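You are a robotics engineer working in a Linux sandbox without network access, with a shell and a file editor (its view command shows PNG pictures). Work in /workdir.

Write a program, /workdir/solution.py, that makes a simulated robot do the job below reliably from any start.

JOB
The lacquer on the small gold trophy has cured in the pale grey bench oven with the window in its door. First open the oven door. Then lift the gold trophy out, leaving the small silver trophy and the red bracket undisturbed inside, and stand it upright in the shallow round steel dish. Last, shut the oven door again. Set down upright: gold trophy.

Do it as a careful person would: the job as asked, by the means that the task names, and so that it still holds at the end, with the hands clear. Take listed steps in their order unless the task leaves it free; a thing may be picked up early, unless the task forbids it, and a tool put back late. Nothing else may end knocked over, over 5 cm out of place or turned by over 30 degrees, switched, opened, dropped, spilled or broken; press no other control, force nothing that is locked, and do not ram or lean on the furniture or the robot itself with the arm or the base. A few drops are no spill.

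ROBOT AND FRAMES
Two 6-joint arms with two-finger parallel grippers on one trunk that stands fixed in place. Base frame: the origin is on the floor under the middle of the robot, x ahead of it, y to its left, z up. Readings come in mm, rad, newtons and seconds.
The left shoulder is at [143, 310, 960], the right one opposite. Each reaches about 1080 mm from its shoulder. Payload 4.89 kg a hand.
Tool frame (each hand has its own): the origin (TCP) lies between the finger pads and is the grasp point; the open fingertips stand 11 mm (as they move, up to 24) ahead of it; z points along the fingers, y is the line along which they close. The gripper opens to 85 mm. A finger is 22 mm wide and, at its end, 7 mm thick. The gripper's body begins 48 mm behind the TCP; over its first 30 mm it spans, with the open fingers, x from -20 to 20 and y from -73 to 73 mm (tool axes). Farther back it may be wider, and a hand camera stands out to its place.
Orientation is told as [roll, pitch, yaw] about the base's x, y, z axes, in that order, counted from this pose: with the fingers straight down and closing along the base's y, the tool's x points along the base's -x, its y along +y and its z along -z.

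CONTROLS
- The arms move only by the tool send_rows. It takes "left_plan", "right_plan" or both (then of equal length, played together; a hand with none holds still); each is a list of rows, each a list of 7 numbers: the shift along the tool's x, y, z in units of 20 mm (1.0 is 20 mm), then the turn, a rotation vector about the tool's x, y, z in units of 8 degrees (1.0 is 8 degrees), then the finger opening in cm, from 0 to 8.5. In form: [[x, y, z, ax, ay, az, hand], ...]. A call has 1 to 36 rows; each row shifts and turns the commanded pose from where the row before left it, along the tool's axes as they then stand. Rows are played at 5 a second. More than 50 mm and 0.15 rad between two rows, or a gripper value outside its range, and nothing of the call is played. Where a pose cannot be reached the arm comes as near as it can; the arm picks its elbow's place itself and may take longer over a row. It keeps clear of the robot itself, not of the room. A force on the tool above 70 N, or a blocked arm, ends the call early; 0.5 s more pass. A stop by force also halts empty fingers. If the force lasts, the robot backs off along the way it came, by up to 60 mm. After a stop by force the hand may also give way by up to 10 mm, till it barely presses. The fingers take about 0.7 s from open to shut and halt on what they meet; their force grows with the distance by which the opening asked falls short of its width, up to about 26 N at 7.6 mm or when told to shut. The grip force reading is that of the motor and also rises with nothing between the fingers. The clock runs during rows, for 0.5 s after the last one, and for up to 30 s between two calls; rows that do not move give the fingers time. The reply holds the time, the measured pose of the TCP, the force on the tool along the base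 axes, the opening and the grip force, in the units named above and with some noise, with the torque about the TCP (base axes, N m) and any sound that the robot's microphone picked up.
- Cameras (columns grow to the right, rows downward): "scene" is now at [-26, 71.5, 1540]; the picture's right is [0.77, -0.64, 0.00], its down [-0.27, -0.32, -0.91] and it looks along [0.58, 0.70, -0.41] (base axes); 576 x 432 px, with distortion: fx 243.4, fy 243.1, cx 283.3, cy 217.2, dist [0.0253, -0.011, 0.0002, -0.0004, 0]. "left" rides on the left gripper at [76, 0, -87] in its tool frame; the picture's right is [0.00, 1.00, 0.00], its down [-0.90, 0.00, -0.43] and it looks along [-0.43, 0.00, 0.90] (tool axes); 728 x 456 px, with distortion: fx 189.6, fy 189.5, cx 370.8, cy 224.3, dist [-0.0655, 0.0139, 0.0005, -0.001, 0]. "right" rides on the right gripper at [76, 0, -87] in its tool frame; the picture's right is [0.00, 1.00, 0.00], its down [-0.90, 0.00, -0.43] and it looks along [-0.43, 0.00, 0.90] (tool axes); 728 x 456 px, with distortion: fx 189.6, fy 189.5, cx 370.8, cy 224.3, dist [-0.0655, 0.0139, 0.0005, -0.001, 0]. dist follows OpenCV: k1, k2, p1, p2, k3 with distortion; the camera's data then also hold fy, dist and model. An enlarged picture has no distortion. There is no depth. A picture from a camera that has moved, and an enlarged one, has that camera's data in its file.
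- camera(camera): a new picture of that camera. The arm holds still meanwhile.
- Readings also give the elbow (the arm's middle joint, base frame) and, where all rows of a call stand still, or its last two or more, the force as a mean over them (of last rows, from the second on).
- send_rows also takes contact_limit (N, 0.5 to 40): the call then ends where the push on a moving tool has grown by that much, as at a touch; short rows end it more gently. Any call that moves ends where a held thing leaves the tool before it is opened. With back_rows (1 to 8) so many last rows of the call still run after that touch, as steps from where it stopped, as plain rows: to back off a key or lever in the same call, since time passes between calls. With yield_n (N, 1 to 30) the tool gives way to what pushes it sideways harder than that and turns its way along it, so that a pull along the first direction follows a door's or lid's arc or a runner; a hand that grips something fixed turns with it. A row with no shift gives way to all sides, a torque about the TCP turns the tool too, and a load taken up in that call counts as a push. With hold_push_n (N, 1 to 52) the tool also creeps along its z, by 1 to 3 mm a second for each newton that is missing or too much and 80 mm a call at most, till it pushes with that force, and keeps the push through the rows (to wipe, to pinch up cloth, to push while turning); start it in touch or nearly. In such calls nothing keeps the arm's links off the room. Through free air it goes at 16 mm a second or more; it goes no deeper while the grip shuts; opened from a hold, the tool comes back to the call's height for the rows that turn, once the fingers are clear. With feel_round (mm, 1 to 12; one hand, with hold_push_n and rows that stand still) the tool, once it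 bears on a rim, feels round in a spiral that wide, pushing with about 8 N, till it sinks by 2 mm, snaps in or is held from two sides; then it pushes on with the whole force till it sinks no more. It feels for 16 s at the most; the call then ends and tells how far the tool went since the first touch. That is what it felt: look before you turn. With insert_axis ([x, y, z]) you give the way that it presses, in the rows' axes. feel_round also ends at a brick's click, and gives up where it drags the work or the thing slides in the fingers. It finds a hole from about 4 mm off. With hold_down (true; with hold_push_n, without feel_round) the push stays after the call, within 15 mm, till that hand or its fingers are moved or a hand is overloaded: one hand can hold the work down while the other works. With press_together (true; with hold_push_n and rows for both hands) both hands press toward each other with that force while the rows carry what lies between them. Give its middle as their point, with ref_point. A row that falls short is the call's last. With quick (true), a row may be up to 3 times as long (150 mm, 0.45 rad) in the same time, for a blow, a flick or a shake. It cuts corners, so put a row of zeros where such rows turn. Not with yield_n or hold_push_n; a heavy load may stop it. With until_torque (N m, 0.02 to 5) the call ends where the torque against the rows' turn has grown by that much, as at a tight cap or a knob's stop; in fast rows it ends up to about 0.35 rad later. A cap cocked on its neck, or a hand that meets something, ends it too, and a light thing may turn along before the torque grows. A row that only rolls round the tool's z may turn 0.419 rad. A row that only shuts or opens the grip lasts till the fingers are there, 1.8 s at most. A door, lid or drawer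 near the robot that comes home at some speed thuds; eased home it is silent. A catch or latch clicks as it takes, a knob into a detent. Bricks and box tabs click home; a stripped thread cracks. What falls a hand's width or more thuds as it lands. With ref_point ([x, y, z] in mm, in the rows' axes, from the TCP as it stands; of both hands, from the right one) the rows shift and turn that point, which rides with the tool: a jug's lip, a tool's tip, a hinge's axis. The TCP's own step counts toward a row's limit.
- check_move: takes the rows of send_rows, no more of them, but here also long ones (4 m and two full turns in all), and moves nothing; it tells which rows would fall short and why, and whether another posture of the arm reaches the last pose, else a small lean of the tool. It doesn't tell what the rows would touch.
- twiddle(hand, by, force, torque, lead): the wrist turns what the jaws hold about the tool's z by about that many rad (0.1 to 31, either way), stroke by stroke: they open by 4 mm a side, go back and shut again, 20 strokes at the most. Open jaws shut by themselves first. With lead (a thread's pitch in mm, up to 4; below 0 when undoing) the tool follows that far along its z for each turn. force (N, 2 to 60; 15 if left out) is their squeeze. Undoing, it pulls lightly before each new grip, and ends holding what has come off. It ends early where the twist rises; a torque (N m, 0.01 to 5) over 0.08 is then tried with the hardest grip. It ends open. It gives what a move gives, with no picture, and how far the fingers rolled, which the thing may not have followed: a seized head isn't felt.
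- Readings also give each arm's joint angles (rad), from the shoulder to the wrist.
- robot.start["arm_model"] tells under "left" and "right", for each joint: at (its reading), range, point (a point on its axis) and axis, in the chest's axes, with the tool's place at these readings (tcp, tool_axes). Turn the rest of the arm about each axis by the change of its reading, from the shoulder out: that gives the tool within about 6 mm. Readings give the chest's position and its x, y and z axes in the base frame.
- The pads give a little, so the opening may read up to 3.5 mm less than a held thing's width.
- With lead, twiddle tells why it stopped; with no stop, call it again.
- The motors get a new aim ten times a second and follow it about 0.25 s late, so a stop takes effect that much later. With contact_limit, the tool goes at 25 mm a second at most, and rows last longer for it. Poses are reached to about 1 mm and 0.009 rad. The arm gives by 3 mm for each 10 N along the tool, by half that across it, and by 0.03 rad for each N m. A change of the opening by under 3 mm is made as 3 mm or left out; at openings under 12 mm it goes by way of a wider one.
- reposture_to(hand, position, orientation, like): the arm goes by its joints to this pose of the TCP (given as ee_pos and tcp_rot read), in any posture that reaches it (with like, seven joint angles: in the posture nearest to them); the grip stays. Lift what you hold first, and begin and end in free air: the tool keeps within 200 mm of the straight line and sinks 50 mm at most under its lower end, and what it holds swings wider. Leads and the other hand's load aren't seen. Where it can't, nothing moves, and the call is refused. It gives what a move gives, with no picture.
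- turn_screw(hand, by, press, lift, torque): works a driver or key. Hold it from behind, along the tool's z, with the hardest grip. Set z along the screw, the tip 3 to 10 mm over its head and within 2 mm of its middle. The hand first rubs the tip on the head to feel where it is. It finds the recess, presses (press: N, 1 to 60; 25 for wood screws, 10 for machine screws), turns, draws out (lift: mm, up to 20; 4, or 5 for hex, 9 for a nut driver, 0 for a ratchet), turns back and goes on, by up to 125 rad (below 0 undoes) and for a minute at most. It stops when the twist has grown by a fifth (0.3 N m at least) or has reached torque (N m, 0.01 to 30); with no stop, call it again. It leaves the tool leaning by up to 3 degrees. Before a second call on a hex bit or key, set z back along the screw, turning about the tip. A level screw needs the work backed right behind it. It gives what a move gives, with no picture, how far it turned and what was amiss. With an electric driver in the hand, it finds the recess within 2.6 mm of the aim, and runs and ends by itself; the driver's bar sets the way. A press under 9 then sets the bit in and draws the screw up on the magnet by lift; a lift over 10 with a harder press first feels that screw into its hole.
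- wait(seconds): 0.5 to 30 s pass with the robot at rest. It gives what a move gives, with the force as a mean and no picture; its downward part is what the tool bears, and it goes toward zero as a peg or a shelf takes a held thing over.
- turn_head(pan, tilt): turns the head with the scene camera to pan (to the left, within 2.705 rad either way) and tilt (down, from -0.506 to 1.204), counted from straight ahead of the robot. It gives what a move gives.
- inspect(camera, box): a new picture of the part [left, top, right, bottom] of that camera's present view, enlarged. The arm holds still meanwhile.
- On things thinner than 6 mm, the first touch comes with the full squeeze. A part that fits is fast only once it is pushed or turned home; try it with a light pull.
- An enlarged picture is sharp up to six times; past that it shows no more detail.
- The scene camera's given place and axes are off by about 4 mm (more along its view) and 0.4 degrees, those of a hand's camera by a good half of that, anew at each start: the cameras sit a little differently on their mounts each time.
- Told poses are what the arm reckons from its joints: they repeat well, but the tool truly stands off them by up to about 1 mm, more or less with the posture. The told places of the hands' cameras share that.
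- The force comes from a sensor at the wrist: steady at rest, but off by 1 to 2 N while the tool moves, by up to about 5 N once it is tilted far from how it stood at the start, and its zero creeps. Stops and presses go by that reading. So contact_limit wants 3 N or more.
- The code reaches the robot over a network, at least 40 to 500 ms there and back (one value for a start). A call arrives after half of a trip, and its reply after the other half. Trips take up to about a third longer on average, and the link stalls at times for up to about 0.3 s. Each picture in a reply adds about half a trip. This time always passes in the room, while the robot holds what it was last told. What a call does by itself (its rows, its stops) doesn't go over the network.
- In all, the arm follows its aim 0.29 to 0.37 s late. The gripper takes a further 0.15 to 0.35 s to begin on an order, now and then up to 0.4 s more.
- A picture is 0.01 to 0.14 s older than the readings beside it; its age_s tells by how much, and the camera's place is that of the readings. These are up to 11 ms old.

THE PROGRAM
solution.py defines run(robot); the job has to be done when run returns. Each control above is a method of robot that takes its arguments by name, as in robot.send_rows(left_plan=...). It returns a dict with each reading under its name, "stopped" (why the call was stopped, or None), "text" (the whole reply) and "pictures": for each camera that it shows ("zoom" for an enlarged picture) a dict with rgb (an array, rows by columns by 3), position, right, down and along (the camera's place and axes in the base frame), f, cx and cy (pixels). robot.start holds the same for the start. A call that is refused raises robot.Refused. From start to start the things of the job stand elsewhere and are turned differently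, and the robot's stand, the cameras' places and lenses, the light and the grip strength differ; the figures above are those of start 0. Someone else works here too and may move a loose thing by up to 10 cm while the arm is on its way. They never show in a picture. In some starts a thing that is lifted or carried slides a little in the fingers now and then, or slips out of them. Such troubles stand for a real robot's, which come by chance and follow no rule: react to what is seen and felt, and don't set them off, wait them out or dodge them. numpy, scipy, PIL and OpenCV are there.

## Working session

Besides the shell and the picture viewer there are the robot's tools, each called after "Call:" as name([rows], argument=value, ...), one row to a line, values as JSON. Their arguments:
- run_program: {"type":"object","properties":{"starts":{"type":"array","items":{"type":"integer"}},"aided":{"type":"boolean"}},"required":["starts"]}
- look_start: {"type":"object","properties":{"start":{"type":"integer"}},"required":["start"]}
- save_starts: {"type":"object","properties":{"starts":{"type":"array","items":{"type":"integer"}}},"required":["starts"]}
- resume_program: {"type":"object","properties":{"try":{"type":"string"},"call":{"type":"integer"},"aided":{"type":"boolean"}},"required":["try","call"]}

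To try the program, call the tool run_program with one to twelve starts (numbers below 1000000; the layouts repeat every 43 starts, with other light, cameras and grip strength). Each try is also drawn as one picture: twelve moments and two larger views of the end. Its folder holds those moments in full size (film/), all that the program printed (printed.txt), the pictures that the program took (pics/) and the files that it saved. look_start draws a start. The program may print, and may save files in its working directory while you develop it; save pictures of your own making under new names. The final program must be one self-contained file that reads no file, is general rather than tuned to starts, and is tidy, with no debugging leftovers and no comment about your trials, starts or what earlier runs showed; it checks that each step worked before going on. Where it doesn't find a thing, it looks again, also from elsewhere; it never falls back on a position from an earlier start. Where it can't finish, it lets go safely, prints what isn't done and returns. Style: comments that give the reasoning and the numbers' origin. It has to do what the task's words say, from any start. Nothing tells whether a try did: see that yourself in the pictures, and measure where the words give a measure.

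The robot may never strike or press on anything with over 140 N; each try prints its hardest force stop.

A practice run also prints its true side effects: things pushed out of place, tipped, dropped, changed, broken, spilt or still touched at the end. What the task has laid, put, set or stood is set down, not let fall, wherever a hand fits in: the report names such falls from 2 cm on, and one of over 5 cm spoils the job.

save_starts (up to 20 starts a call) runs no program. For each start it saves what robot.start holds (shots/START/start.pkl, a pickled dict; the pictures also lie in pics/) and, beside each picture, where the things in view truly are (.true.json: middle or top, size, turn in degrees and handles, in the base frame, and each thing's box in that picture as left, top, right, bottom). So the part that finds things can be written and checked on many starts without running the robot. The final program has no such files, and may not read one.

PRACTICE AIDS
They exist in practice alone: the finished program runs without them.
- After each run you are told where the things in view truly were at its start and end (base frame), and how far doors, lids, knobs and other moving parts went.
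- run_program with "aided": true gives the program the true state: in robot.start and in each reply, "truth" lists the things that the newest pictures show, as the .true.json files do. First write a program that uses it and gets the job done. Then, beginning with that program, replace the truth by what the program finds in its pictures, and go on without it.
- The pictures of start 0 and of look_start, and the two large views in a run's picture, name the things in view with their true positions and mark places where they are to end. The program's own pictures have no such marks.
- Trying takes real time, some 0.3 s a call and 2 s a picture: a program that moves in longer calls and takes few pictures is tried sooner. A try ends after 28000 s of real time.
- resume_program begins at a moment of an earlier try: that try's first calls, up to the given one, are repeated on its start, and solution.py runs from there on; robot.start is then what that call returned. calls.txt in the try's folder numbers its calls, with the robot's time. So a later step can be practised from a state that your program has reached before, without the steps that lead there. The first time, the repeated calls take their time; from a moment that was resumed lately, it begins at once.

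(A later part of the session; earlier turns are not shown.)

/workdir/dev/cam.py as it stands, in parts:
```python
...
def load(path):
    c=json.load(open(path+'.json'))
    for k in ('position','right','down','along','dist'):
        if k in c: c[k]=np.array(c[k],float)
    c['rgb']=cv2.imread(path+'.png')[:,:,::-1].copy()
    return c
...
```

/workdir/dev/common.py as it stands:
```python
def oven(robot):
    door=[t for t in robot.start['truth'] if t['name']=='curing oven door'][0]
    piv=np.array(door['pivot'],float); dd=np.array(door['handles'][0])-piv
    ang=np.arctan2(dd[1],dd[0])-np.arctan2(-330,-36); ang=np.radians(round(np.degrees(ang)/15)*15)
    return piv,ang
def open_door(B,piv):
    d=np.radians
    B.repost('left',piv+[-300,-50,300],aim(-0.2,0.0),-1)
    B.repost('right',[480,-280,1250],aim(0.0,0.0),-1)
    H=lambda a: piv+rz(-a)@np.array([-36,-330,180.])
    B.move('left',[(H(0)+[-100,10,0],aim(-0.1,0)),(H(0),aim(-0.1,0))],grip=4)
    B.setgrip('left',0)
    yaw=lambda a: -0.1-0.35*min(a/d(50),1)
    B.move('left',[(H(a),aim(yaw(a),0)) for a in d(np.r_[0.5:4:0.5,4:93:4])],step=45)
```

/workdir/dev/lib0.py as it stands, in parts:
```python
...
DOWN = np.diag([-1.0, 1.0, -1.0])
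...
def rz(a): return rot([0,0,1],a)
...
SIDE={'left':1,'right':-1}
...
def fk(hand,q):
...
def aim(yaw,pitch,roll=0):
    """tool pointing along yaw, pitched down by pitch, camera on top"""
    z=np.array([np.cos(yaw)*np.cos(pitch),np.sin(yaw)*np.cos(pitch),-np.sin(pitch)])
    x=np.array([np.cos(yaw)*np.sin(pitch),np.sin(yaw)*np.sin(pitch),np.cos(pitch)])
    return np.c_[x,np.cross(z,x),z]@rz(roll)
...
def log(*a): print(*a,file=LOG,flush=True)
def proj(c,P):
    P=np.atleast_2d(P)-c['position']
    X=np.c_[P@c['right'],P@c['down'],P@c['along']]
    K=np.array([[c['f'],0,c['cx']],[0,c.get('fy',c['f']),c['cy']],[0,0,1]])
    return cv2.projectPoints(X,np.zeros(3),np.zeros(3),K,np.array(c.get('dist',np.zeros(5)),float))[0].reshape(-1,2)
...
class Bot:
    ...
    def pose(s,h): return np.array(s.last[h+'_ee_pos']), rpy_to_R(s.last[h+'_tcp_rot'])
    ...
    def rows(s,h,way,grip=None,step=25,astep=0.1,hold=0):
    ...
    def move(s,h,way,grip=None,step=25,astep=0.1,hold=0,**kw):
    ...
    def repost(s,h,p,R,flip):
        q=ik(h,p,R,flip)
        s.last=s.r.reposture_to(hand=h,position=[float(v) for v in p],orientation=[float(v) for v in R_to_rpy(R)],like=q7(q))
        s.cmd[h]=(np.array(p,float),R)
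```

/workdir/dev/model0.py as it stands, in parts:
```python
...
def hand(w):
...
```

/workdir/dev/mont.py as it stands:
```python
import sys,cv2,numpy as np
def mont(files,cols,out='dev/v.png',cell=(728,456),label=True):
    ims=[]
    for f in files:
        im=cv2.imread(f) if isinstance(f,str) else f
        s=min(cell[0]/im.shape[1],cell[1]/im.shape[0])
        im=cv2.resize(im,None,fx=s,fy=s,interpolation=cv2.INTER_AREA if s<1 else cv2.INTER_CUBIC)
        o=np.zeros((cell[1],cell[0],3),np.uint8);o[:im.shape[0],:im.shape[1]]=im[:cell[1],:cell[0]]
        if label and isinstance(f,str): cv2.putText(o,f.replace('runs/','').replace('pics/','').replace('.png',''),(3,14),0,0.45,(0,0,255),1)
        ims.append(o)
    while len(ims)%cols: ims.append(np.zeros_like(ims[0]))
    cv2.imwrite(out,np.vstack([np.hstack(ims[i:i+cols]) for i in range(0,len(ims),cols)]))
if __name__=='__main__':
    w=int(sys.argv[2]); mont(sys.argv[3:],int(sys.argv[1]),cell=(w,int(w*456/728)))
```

View /workdir/dev/v.png

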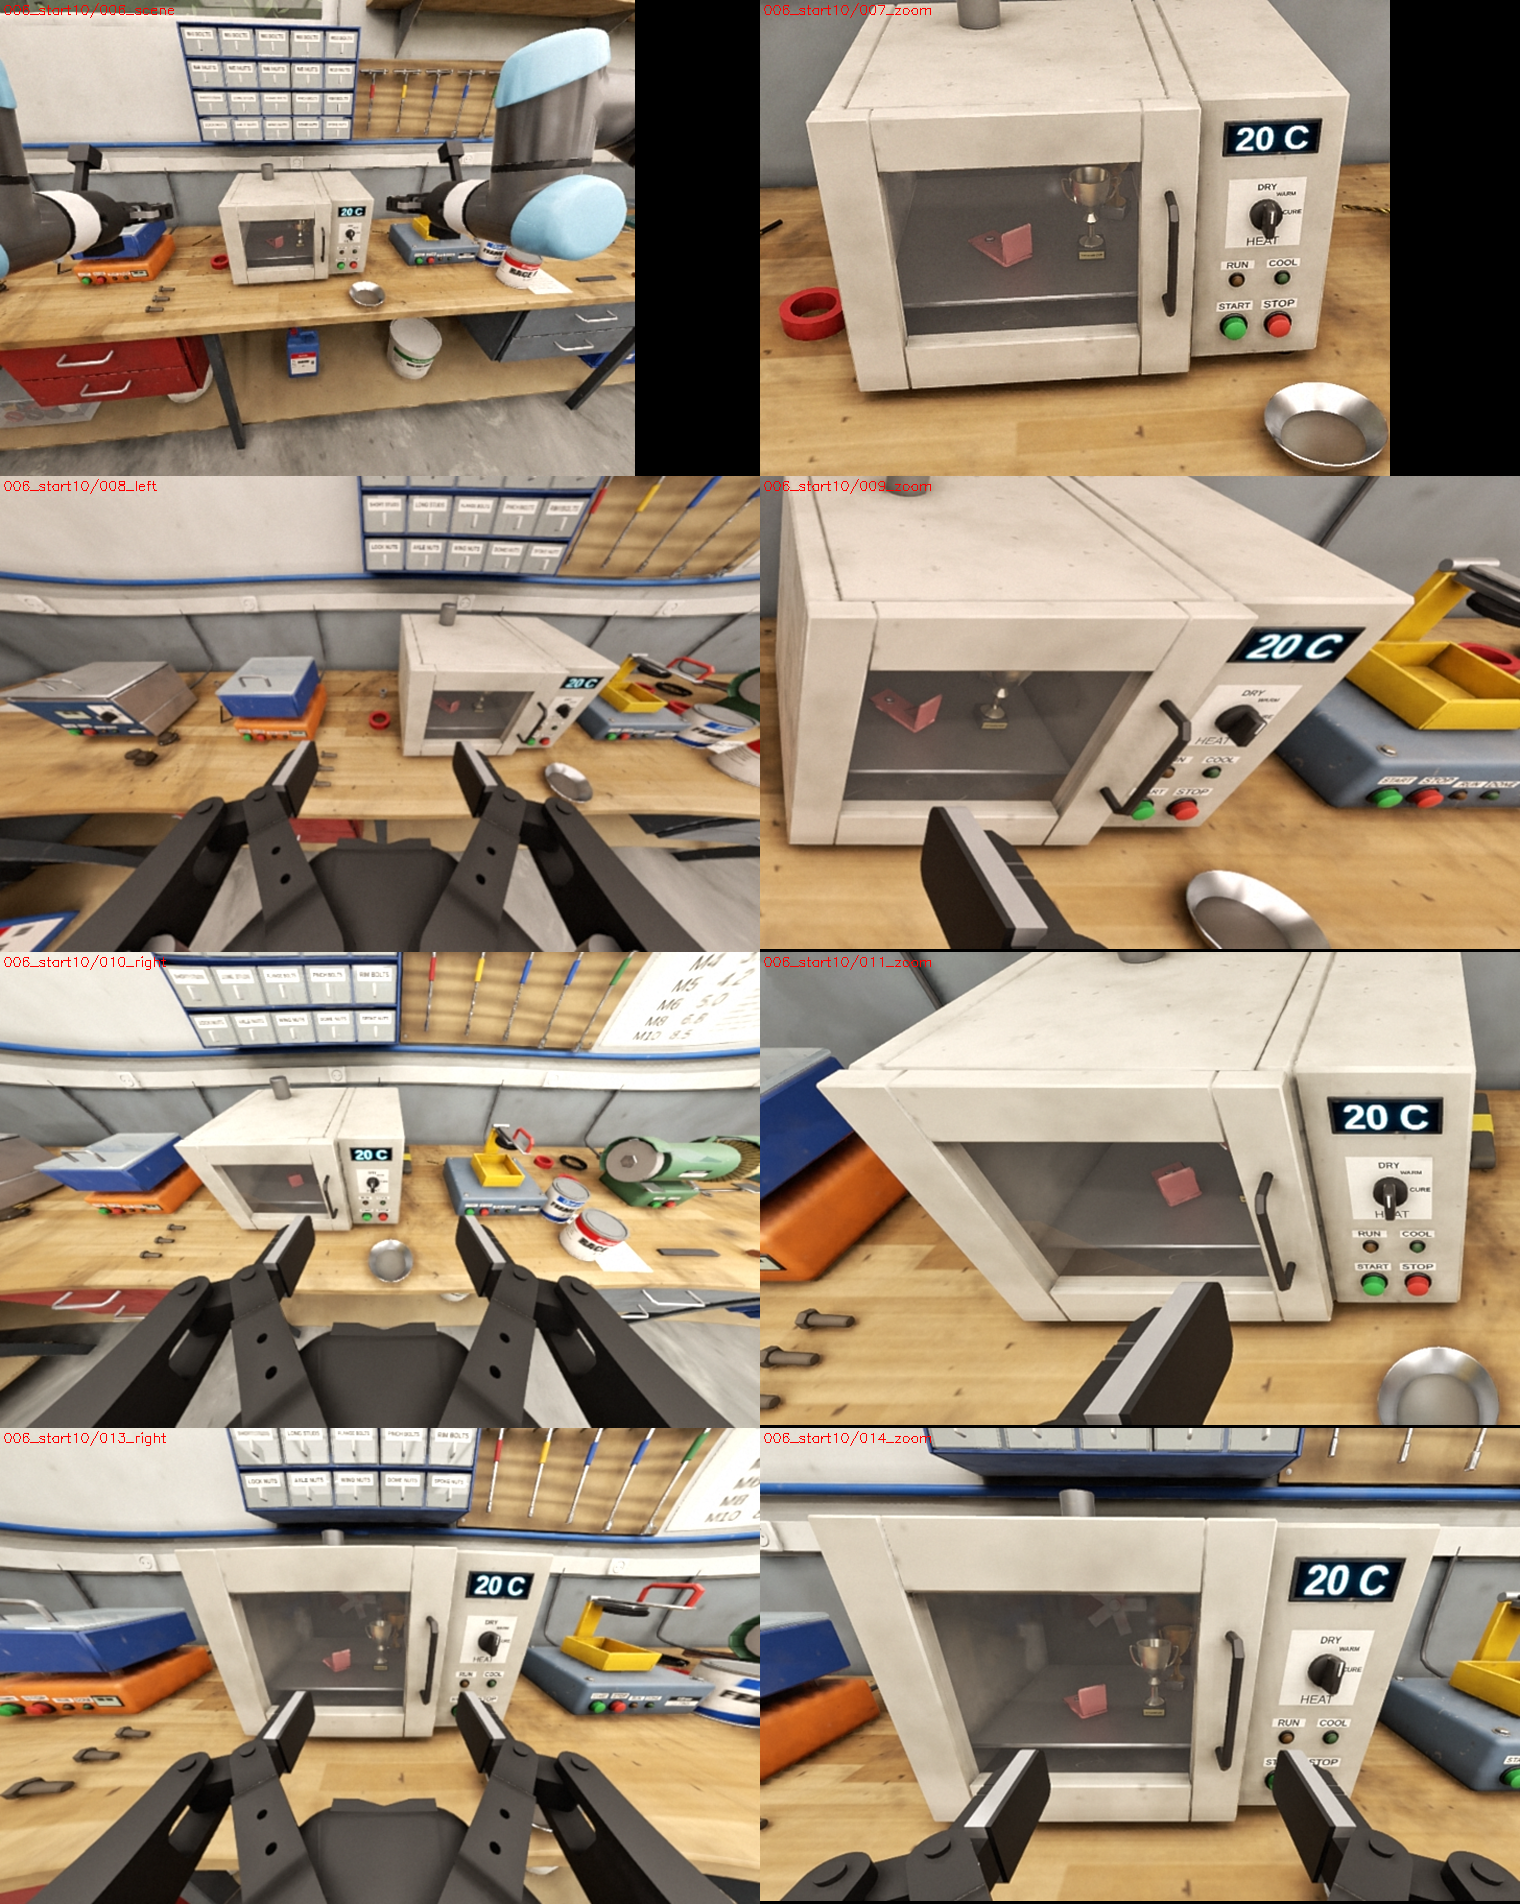

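```bash
cd /workdir; cat > dev/x10.py <<'EOF'
import re
def run(robot):
    B=Bot(robot); piv,ang=oven(robot); d=np.radians
    for h in SIDE: B.move(h,[([380,SIDE[h]*260,1380],DOWN)],step=45)
    B.repost('right',[450,-260,1350],aim(0,0.3),-1)
    E=piv+[27,-455,330]; out=[]
    B.move('right',[(E+[-100,0,130],aim(0,0))],grip=5.4,step=45)
    hs,hr=hand(54)
    for roll in (0,30,60,90,135,170):
        R=aim(0,0,d(roll)); low=-(hs@R.T)[:,2]+hr
        for dep in (-10,10,25,40,50,60,70,80,90,100,110,125,150,175):
            if roll in(30,60,135) and dep not in (25,50,70,80,90,100,125): continue
            near=hs[:,2]+hr>-dep; h0=low[near].max()
            top=E+[dep,0,h0+14]
            p=B.cmd['right'][0]
            B.move('right',[(np.r_[p[:2],E[2]+(125 if dep<=25 else max(h0+14,p[2]-E[2]+10))],B.cmd['right'][1]),(np.r_[top[:2],E[2]+(125 if dep<=25 else max(h0+14,p[2]-E[2]+10))],R),(top,R)],step=40,astep=.14)
            r=B.move('right',[(top-[0,0,40],R)],step=2,contact_limit=4)
            p,Rm=B.pose('right'); e=Rm.T@(E-p); n=Rm.T@Z
            out.append('roll %d dep %.1f support %.1f model %.1f F %.1f %s'%(roll,-e[2],-(e-e[2]*Z)@n,h0,r['right_force'][2],'' if r['stopped'] else 'nostop'))
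    open('hand.txt','w').write('\n'.join(out))
EOF
sed '1,2d' dev/model0.py > /tmp/m.py; cat dev/lib0.py dev/common.py /tmp/m.py dev/x10.py > solution.py
```

```text
(no output)
```

Call:
run_program(starts=[12], aided=true)

```text
start 12: the program ran to its end; ended at 307 s after 130 calls; force stops 0; side effects: none; picture: runs/022_start12/film.png
truly, at the start (base frame, mm): curing oven door middle [715.0, 30.0, 1074.0], turned to 0.0 degrees (shut 0.0, open 110.0); trophy middle [782.0, 146.0, 1048.0], turned 137.0 degrees; steel parts dish middle [809.0, -377.0, 913.0], turned 28.0 degrees; trophy middle [874.0, -81.0, 1048.0], turned 37.0 degrees; powdered bracket middle [826.0, 55.0, 1018.0], turned -11.0 degrees; curing oven heat dial middle [718.0, -225.0, 1100.0], turned to 0.0 degrees (shut 0.0, open 90.0); curing oven start button middle [721.0, -200.0, 960.0], slid to -0.0 (shut 0.0, open 5.0); curing oven stop button middle [721.0, -250.0, 960.0], slid to -0.0 (shut 0.0, open 5.0)
truly, at the end (base frame, mm): curing oven door middle [715.0, 30.0, 1074.0], turned to 0.0 degrees (shut 0.0, open 110.0); trophy middle [782.0, 146.0, 1048.0], turned 137.0 degrees; steel parts dish middle [809.0, -377.0, 913.0], turned 28.0 degrees; trophy middle [874.0, -81.0, 1048.0], turned 37.0 degrees; powdered bracket middle [826.0, 55.0, 1018.0], turned -11.0 degrees; spoke nuts drawer middle [1160.0, -228.0, 1396.0], slid to 0.0 (shut 0.0, open 115.0); curing oven heat dial middle [718.0, -225.0, 1100.0], turned to 0.0 degrees (shut 0.0, open 90.0); dome nuts drawer middle [1160.0, -104.0, 1396.0], slid to 0.0 (shut 0.0, open 115.0); rim bolts drawer middle [1160.0, -228.0, 1490.0], slid to 0.0 (shut 0.0, open 115.0); pinch bolts drawer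 middle [1160.0, -104.0, 1490.0], slid to 0.0 (shut 0.0, open 115.0); m-ten nuts drawer middle [1160.0, -228.0, 1584.0], slid to 0.0 (shut 0.0, open 115.0); wing nuts drawer middle [1160.0, 20.0, 1396.0], slid to -0.0 (shut 0.0, open 115.0); m-eight nuts drawer middle [1160.0, -104.0, 1584.0], slid to 0.0 (shut 0.0, open 115.0); flange bolts drawer middle [1160.0, 20.0, 1490.0], slid to 0.0 (shut 0.0, open 115.0); eight millimetre t-handle wrench middle [1205.0, -400.0, 1507.0], turned -180.0 degrees; curing oven stop button middle [721.0, -250.0, 960.0], slid to -0.0 (shut 0.0, open 5.0)
truly, parts that move: curing oven door turns from 0 (shut) to 110 (open) degrees: 0 at the start, 0 to 0 on the way, 0 at the end; curing oven heat dial turns from 0 (shut) to 90 (open) degrees: 0 at the start, 0 to 0 on the way, 0 at the end; curing oven start button slides from 0 (shut) to 5 (open) mm: -0 at the start, -0 to -0 on the way, -0 at the end; curing oven stop button slides from 0 (shut) to 5 (open) mm: -0 at the start, -0 to -0 on the way, -0 at the end; paint shaker start button slides from 0 (shut) to 5 (open) mm: -0 at the start, -0 to -0 on the way, -0 at the end; shaker clamp turns from 0 (shut) to 100 (open) degrees: -0 at the start, -0 to -0 on the way, -0 at the end; spoke nuts drawer slides from 0 (shut) to 115 (open) mm: 0 at the start, 0 to 0 on the way, 0 at the end; shaker clamp arm turns from 0 (shut) to 100 (open) degrees: -0 at the start, -0 to -0 on the way, -0 at the end
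```

```bash
cd /workdir; cat runs/022_start12/hand.txt; tail -5 runs/022_start12/log.txt
```

```text
roll 0 dep -10.1 support 11.0 model 12.0 F -1.2 
roll 0 dep 10.0 support 11.1 model 13.5 F -1.2 
roll 0 dep 25.2 support 14.0 model 14.5 F -2.0 
roll 0 dep 39.9 support 16.4 model 14.5 F -1.9 
roll 0 dep 50.2 support 17.1 model 21.0 F -2.1 
roll 0 dep 59.7 support 17.9 model 21.0 F -1.8 
roll 0 dep 70.3 support 19.6 model 21.0 F -1.9 
roll 0 dep 79.8 support 19.5 model 39.0 F -2.4 
roll 0 dep 90.1 support 53.0 model 56.0 F -2.4 
roll 0 dep 99.4 support 53.0 model 56.0 F -2.1 
roll 0 dep 110.5 support 52.9 model 56.0 F -1.5 
roll 0 dep 125.5 support 52.9 model 56.0 F -2.2 
roll 0 dep 148.7 support 53.4 model 56.0 F -2.3 
roll 0 dep 175.3 support 52.7 model 56.0 F -2.2 
roll 30 dep 25.3 support 37.7 model 39.3 F -1.4 
roll 30 dep 50.1 support 41.6 model 46.5 F -1.1 
roll 30 dep 70.3 support 43.7 model 48.8 F -1.4 
roll 30 dep 79.3 support 43.8 model 48.8 F -1.7 
roll 30 dep 90.2 support 53.9 model 54.5 F -2.6 
roll 30 dep 100.4 support 53.8 model 54.5 F -1.3 
roll 30 dep 124.7 support 53.9 model 54.5 F -1.9 
roll 60 dep 24.4 support 49.8 model 56.2 F -3.1 
roll 60 dep 51.3 support 60.3 model 63.6 F -1.6 
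roll 60 dep 69.5 support 63.4 model 67.5 F -2.5 
roll 60 dep 79.9 support 64.6 model 67.5 F -2.2 
roll 60 dep 90.0 support 64.4 model 67.5 F -2.6 
roll 60 dep 99.8 support 64.7 model 67.5 F -2.1 
roll 60 dep 125.3 support 64.4 model 67.5 F -2.3 
roll 90 dep -10.2 support 38.1 model 36.5 F -0.1 
roll 90 dep 11.1 support 40.7 model 44.5 F -1.4 
roll 90 dep 23.8 support 52.9 model 60.5 F -2.4 
roll 90 dep 40.1 support 60.7 model 60.5 F -1.8 
roll 90 dep 50.1 support 62.8 model 66.5 F -2.0 
roll 90 dep 60.5 support 64.8 model 66.5 F -2.2 
roll 90 dep 70.0 support 66.3 model 71.0 F -2.6 
roll 90 dep 79.9 support 67.6 model 71.0 F -2.5 
roll 90 dep 89.0 support 67.9 model 71.0 F -2.2 
roll 90 dep 100.4 support 67.5 model 71.0 F -2.0 
roll 90 dep 110.1 support 67.9 model 71.0 F -2.1 
roll 90 dep 125.2 support 68.0 model 71.0 F -2.7 
roll 90 dep 150.0 support 68.0 model 71.0 F -2.4 
roll 90 dep 175.1 support 67.9 model 71.0 F -2.3 
roll 135 dep 24.7 support 42.6 model 49.1 F -1.6 
roll 135 dep 50.7 support 52.8 model 56.6 F -1.6 
roll 135 dep 69.5 support 55.6 model 59.8 F -2.0 
roll 135 dep 80.4 support 56.4 model 79.0 F -2.1 
roll 135 dep 89.2 support 71.6 model 79.0 F -2.3 
roll 135 dep 100.3 support 69.0 model 79.0 F -1.3 
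roll 135 dep 125.2 support 72.3 model 79.0 F -2.2 
roll 170 dep -9.3 support 16.5 model 17.3 F -0.8 
roll 170 dep 10.4 support 16.8 model 19.7 F -1.5 
roll 170 dep 24.6 support 21.3 model 23.3 F -2.0 
roll 170 dep 40.0 support 22.9 model 23.3 F -1.3 
roll 170 dep 50.6 support 23.0 model 29.5 F -2.7 
roll 170 dep 59.9 support 23.3 model 29.5 F -2.4 
roll 170 dep 69.8 support 24.1 model 30.3 F -2.5 
roll 170 dep 79.6 support 75.4 model 101.8 F -2.5 nostop
roll 170 dep 89.3 support 90.0 model 101.8 F -1.8 
roll 170 dep 100.4 support 95.0 model 101.8 F -2.3 
roll 170 dep 109.0 support 97.1 model 101.8 F -2.0 
roll 170 dep 126.3 support 96.9 model 101.8 F -1.6 
roll 170 dep 149.2 support 97.4 model 101.8 F -1.8 
roll 170 dep 175.9 support 96.9 model 101.8 F -2.0 right at [ 855.8 -245.4 1327.6] err [ 0.8 -0.4 21.8] ang 0.007 F [-2.3, -0.3, -1.6] w 54.5 0.0 stop d): the force on the tool changed by as mu t 298.1
right at [ 880.1 -245.5 1345.1] err [ 0.1 -0.5 -0.7] ang 0.007 F [-2.3, -0.7, -2.4] w 54.0 0.1 stop  t 299.5
right at [ 879.7 -245.5 1326.6] err [-0.3 -0.5 20.8] ang 0.008 F [-2.1, -0.4, -1.8] w 54.5 0.0 stop d): the force on the tool changed by as mu t 302.6
right at [ 905.4 -245.7 1345.2] err [ 0.4 -0.7 -0.6] ang 0.007 F [-2.2, -0.6, -2.5] w 54.0 0.2 stop  t 304.0
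right at [ 905.5 -245.5 1327.6] err [ 0.5 -0.5 21.8] ang 0.006 F [-2.0, -0.7, -2.0] w 54.5 0.1 stop d): the force on the tool changed by as mu t 307.1
```

```bash
cd /workdir; cat > dev/x8.py <<'EOF'
import re
def run(robot):
    B=Bot(robot)
    B.move('right',[([420,-300,1400],DOWN)],step=45)
    B.move('left',[([480,200,1200],DOWN),([520,0,950],DOWN),([560,-200,760],DOWN),([585,-290,740],DOWN)],step=45)
    q=B.q('left'); D=fk('left',q)[2]; log({k:v for k,v in D.items()},q)
    et=D['et']; er=np.cross(et,Z)
    ang=np.arctan2(er[1],er[0])
    B.move('right',[([400,-50,1280],DOWN)],step=45,grip=0,hold=4)
    def cast(P,R):
        p,R0=B.cmd['right']; rows=[]
        for p1,R1 in [(np.r_[P[:2],1260],R),(P,R)]:
            rows.append([float(v) for v in [*(R0.T@(p1-p)/20),*(np.degrees(Rot.from_matrix(R0.T@R1).as_rotvec())/8),0]]); p,R0=p1,R1
        t=robot.check_move(right_plan=rows)['text']
        m=re.search(r'row (\d): (.*); short by ([\d.]+)',t)
        return (round(float(m.group(3))-24) if m.group(1)=='2' else 'x') if m else None
    Ra=rz(ang)@DOWN; Rb=rz(ang+np.pi/2)@DOWN
    for name,pts,R in [('et',[(0,t) for t in range(-230,101,10)],Ra),('et60',[(60,t) for t in range(-130,101,10)],Ra),('er0',[(r,0) for r in range(-100,161,10)],Rb),('er-131',[(r,-131) for r in range(-260,100,15)],Rb)]:
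        log(name,' '.join('%d:%s'%(t if name[1]=='t' else r,cast(D['el']+r*er+t*et,R)) for r,t in pts))
EOF
cat dev/lib0.py dev/common.py dev/x8.py > solution.py
```

```text
(no output)
```

Call:
run_program(starts=[3], aided=true)

```text
start 3: the program ran to its end; ended at 18 s after 112 calls; force stops 0; side effects: none; picture: runs/023_start3/film.png
truly, at the start (base frame, mm): curing oven door middle [865.0, 79.0, 1074.0], turned to 0.0 degrees (shut 0.0, open 110.0); trophy middle [927.0, 174.0, 1048.0], turned 30.0 degrees; steel parts dish middle [757.0, -392.0, 913.0], turned -16.0 degrees; trophy middle [922.0, 95.0, 1048.0], turned -37.0 degrees; powdered bracket middle [1022.0, -15.0, 1018.0], turned -152.0 degrees; curing oven heat dial middle [868.0, -175.0, 1100.0], turned to 0.0 degrees (shut 0.0, open 90.0)
truly, at the end (base frame, mm): curing oven door middle [865.0, 79.0, 1074.0], turned to 0.0 degrees (shut 0.0, open 110.0); trophy middle [927.0, 174.0, 1048.0], turned 30.0 degrees; steel parts dish middle [757.0, -392.0, 913.0], turned -16.0 degrees; trophy middle [922.0, 95.0, 1048.0], turned -37.0 degrees; curing oven stop button middle [871.0, -200.0, 960.0], slid to -0.0 (shut 0.0, open 5.0); paint shaker start button middle [911.0, -490.0, 935.0], slid to -0.0 (shut 0.0, open 5.0)
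truly, parts that move: curing oven door turns from 0 (shut) to 110 (open) degrees: 0 at the start, 0 to 0 on the way, 0 at the end; curing oven heat dial turns from 0 (shut) to 90 (open) degrees: 0 at the start, 0 to 0 on the way, 0 at the end; curing oven stop button slides from 0 (shut) to 5 (open) mm: -0 at the start, -0 to -0 on the way, -0 at the end; curing oven start button slides from 0 (shut) to 5 (open) mm: -0 at the start, -0 to -0 on the way, -0 at the end; paint shaker start button slides from 0 (shut) to 5 (open) mm: -0 at the start, -0 to -0 on the way, -0 at the end
```

```bash
cd /workdir; cat runs/023_start3/log.txt | cut -c1-700
```

```text
right at [ 419.8 -299.8 1400. ] err [-0.2  0.2  0. ] ang 0.004 F [0.1, -0.4, -0.1] w 85.2 0.0 stop  t 1.9
left at [ 583.9 -289.9  740.2] err [-1.1  0.1  0.2] ang 0.003 F [0.4, -0.2, 0.0] w 85.2 0.0 stop  t 6.6
{'b': array([ 60., 420., 960.]), 'el': array([ 338.758,  133.265, 1104.052]), 'w1': array([ 603.267, -129.454,  982.901]), 'w2': array([ 513.771, -219.561,  982.901]), 'w3': array([ 584.721, -290.03 ,  982.501]), 'et': array([0.705, 0.71 , 0.   ]), 'a5': array([ 0.709, -0.705, -0.004])} [0.782 1.225 0.66  1.881 1.571 0.782]
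right at [ 399.4  -50.  1280. ] err [-0.6  0.   0. ] ang 0.002 F [0.1, -0.8, 0.3] w 0.0 27.9 stop  t 9.6
et -230:39 -220:52 -210:60 -200:66 -190:70 -180:73 -170:76 -160:77 -150:80 -140:81 -130:83 -120:84 -110:84 -100:84 -90:83 -80:81 -70:77 -60:72 -50:66 -40:67 -30:70 -20:71 -10:71 0:70 10:67 20:62 30:56 40:47 50:34 60:17 70:-7 80:-19 90:None 100:None
et60 -130:54 -120:56 -110:56 -100:56 -90:55 -80:52 -70:47 -60:38 -50:42 -40:48 -30:53 -20:55 -10:55 0:55 10:54 20:52 30:47 40:41 50:31 60:20 70:4 80:None 90:None 100:None
er0 -100:-7 -90:6 -80:33 -70:45 -60:56 -50:62 -40:67 -30:70 -20:71 -10:71 0:70 10:67 20:65 30:62 40:59 50:56 60:53 70:50 80:48 90:44 100:41 110:33 120:24 130:11 140:0 150:-3 160:-6
er-131 -260:None -245:None -230:None -215:None -200:-18 -185:-13 -170:-8 -155:-3 -140:0 -125:5 -110:33 -95:52 -80:64 -65:72 -50:78 -35:82 -20:84 -5:83 10:81 25:76 40:67 55:54 70:33 85:2
```

```bash
cd /workdir; ls runs/021_start31/film; python3 dev/mont.py 2 700 runs/021_start31/film/05* runs/006_start0/film/11* runs/006_start26/pics/010_right.png runs/006_start26/pics/006_scene.png; python3 - <<'EOF'
import json,glob,sys; sys.path.insert(0,'dev')
from lib0 import *
LL=json.load(open('dev/layouts.json')); seen={}
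for k,L in LL.items():
    for f in glob.glob(f'shots/{k}/pics/*.true.json'):
        for t in json.load(open(f))['things']:
            p=(np.array(t['centre'])-L['piv'])@rz(np.radians(L['ang']))
            if p[2]<350 and p[2]>-5 and -1200<p[1]<700: seen.setdefault(t['name'],set()).add((*np.round(p/5).astype(int)*5,*t.get('size',[])))
for n,v in seen.items():
    if len(v)<9: print(n,[tuple(int(a) for a in x) for x in v][:5])
EOF
```

```text
00_0s.png
01_8s.png
02_21s.png
03_31s.png
04_37s.png
05_50s.png
06_56s.png
07_69s.png
08_78s.png
09_84s.png
10_98s.png
11_100s.png
curing oven door [(15, -180, 175), (10, -180, 175)]
curing oven heat dial [(15, -435, 200)]
curing oven start button [(20, -410, 60)]
curing oven stop button [(20, -460, 60)]
tarnished bolt [(5, 240, 10, 50, 21, 24), (-45, 240, 10, 50, 21, 24), (-95, 240, 10, 50, 21, 24)]
```

View /workdir/dev/v.png

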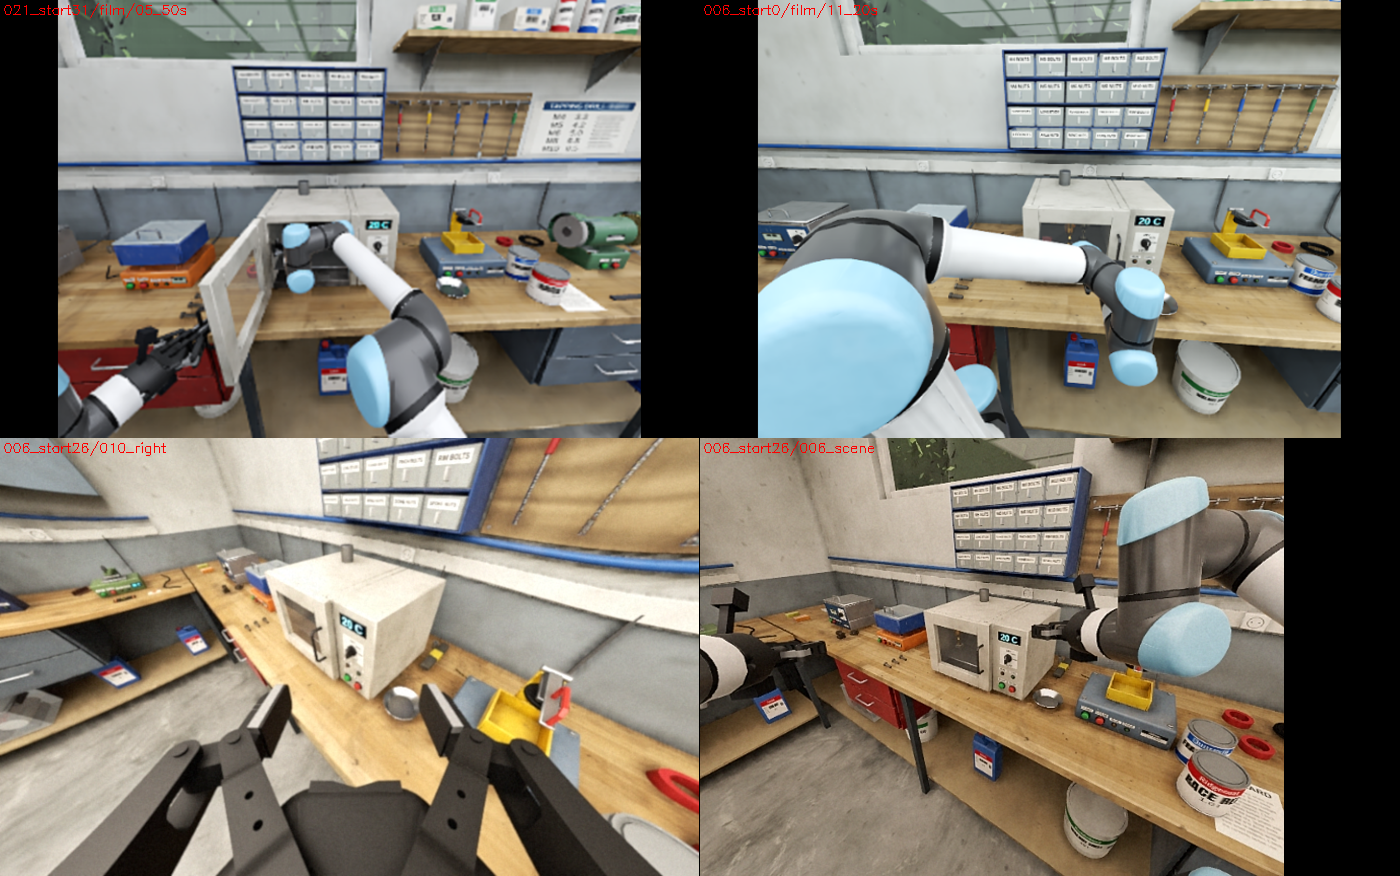

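```bash
cd /workdir; cat > dev/ortho.py <<'EOF'
import sys; sys.path.insert(0,'dev')
from cam import *
from lib0 import rz
LL=json.load(open('dev/layouts.json')); out=[]
for k,f in [('10','runs/006_start10/pics/010_right'),('26','runs/006_start26/pics/010_right')]:
    L=LL[k]; c=load(f)
    xs,ys=np.meshgrid(np.arange(400,-220,-1.4),np.arange(700,-1300,-1.4),indexing='ij')
    P=np.c_[xs.ravel(),ys.ravel(),0*xs.ravel()]@rz(np.radians(L['ang'])).T+L['piv']
    uv=proj(c,P).reshape(*xs.shape,2).astype(np.float32)
    im=cv2.remap(c['rgb'][:,:,::-1].copy(),uv[...,0],uv[...,1],cv2.INTER_LINEAR)
    for x in range(-200,400,100): r=int((400-x)/1.4); im[r,::3]=255; cv2.putText(im,str(x),(0,r),0,.45,(0,255,255),1)
    for y in range(-1200,700,100): r=int((700-y)/1.4); im[::3,r]=255; cv2.putText(im,str(y),(r,12),0,.4,(0,255,255),1)
    out.append(im)
cv2.imwrite('dev/v.png',np.vstack(out))
EOF
python3 dev/ortho.py
```

```text
(no output)
```

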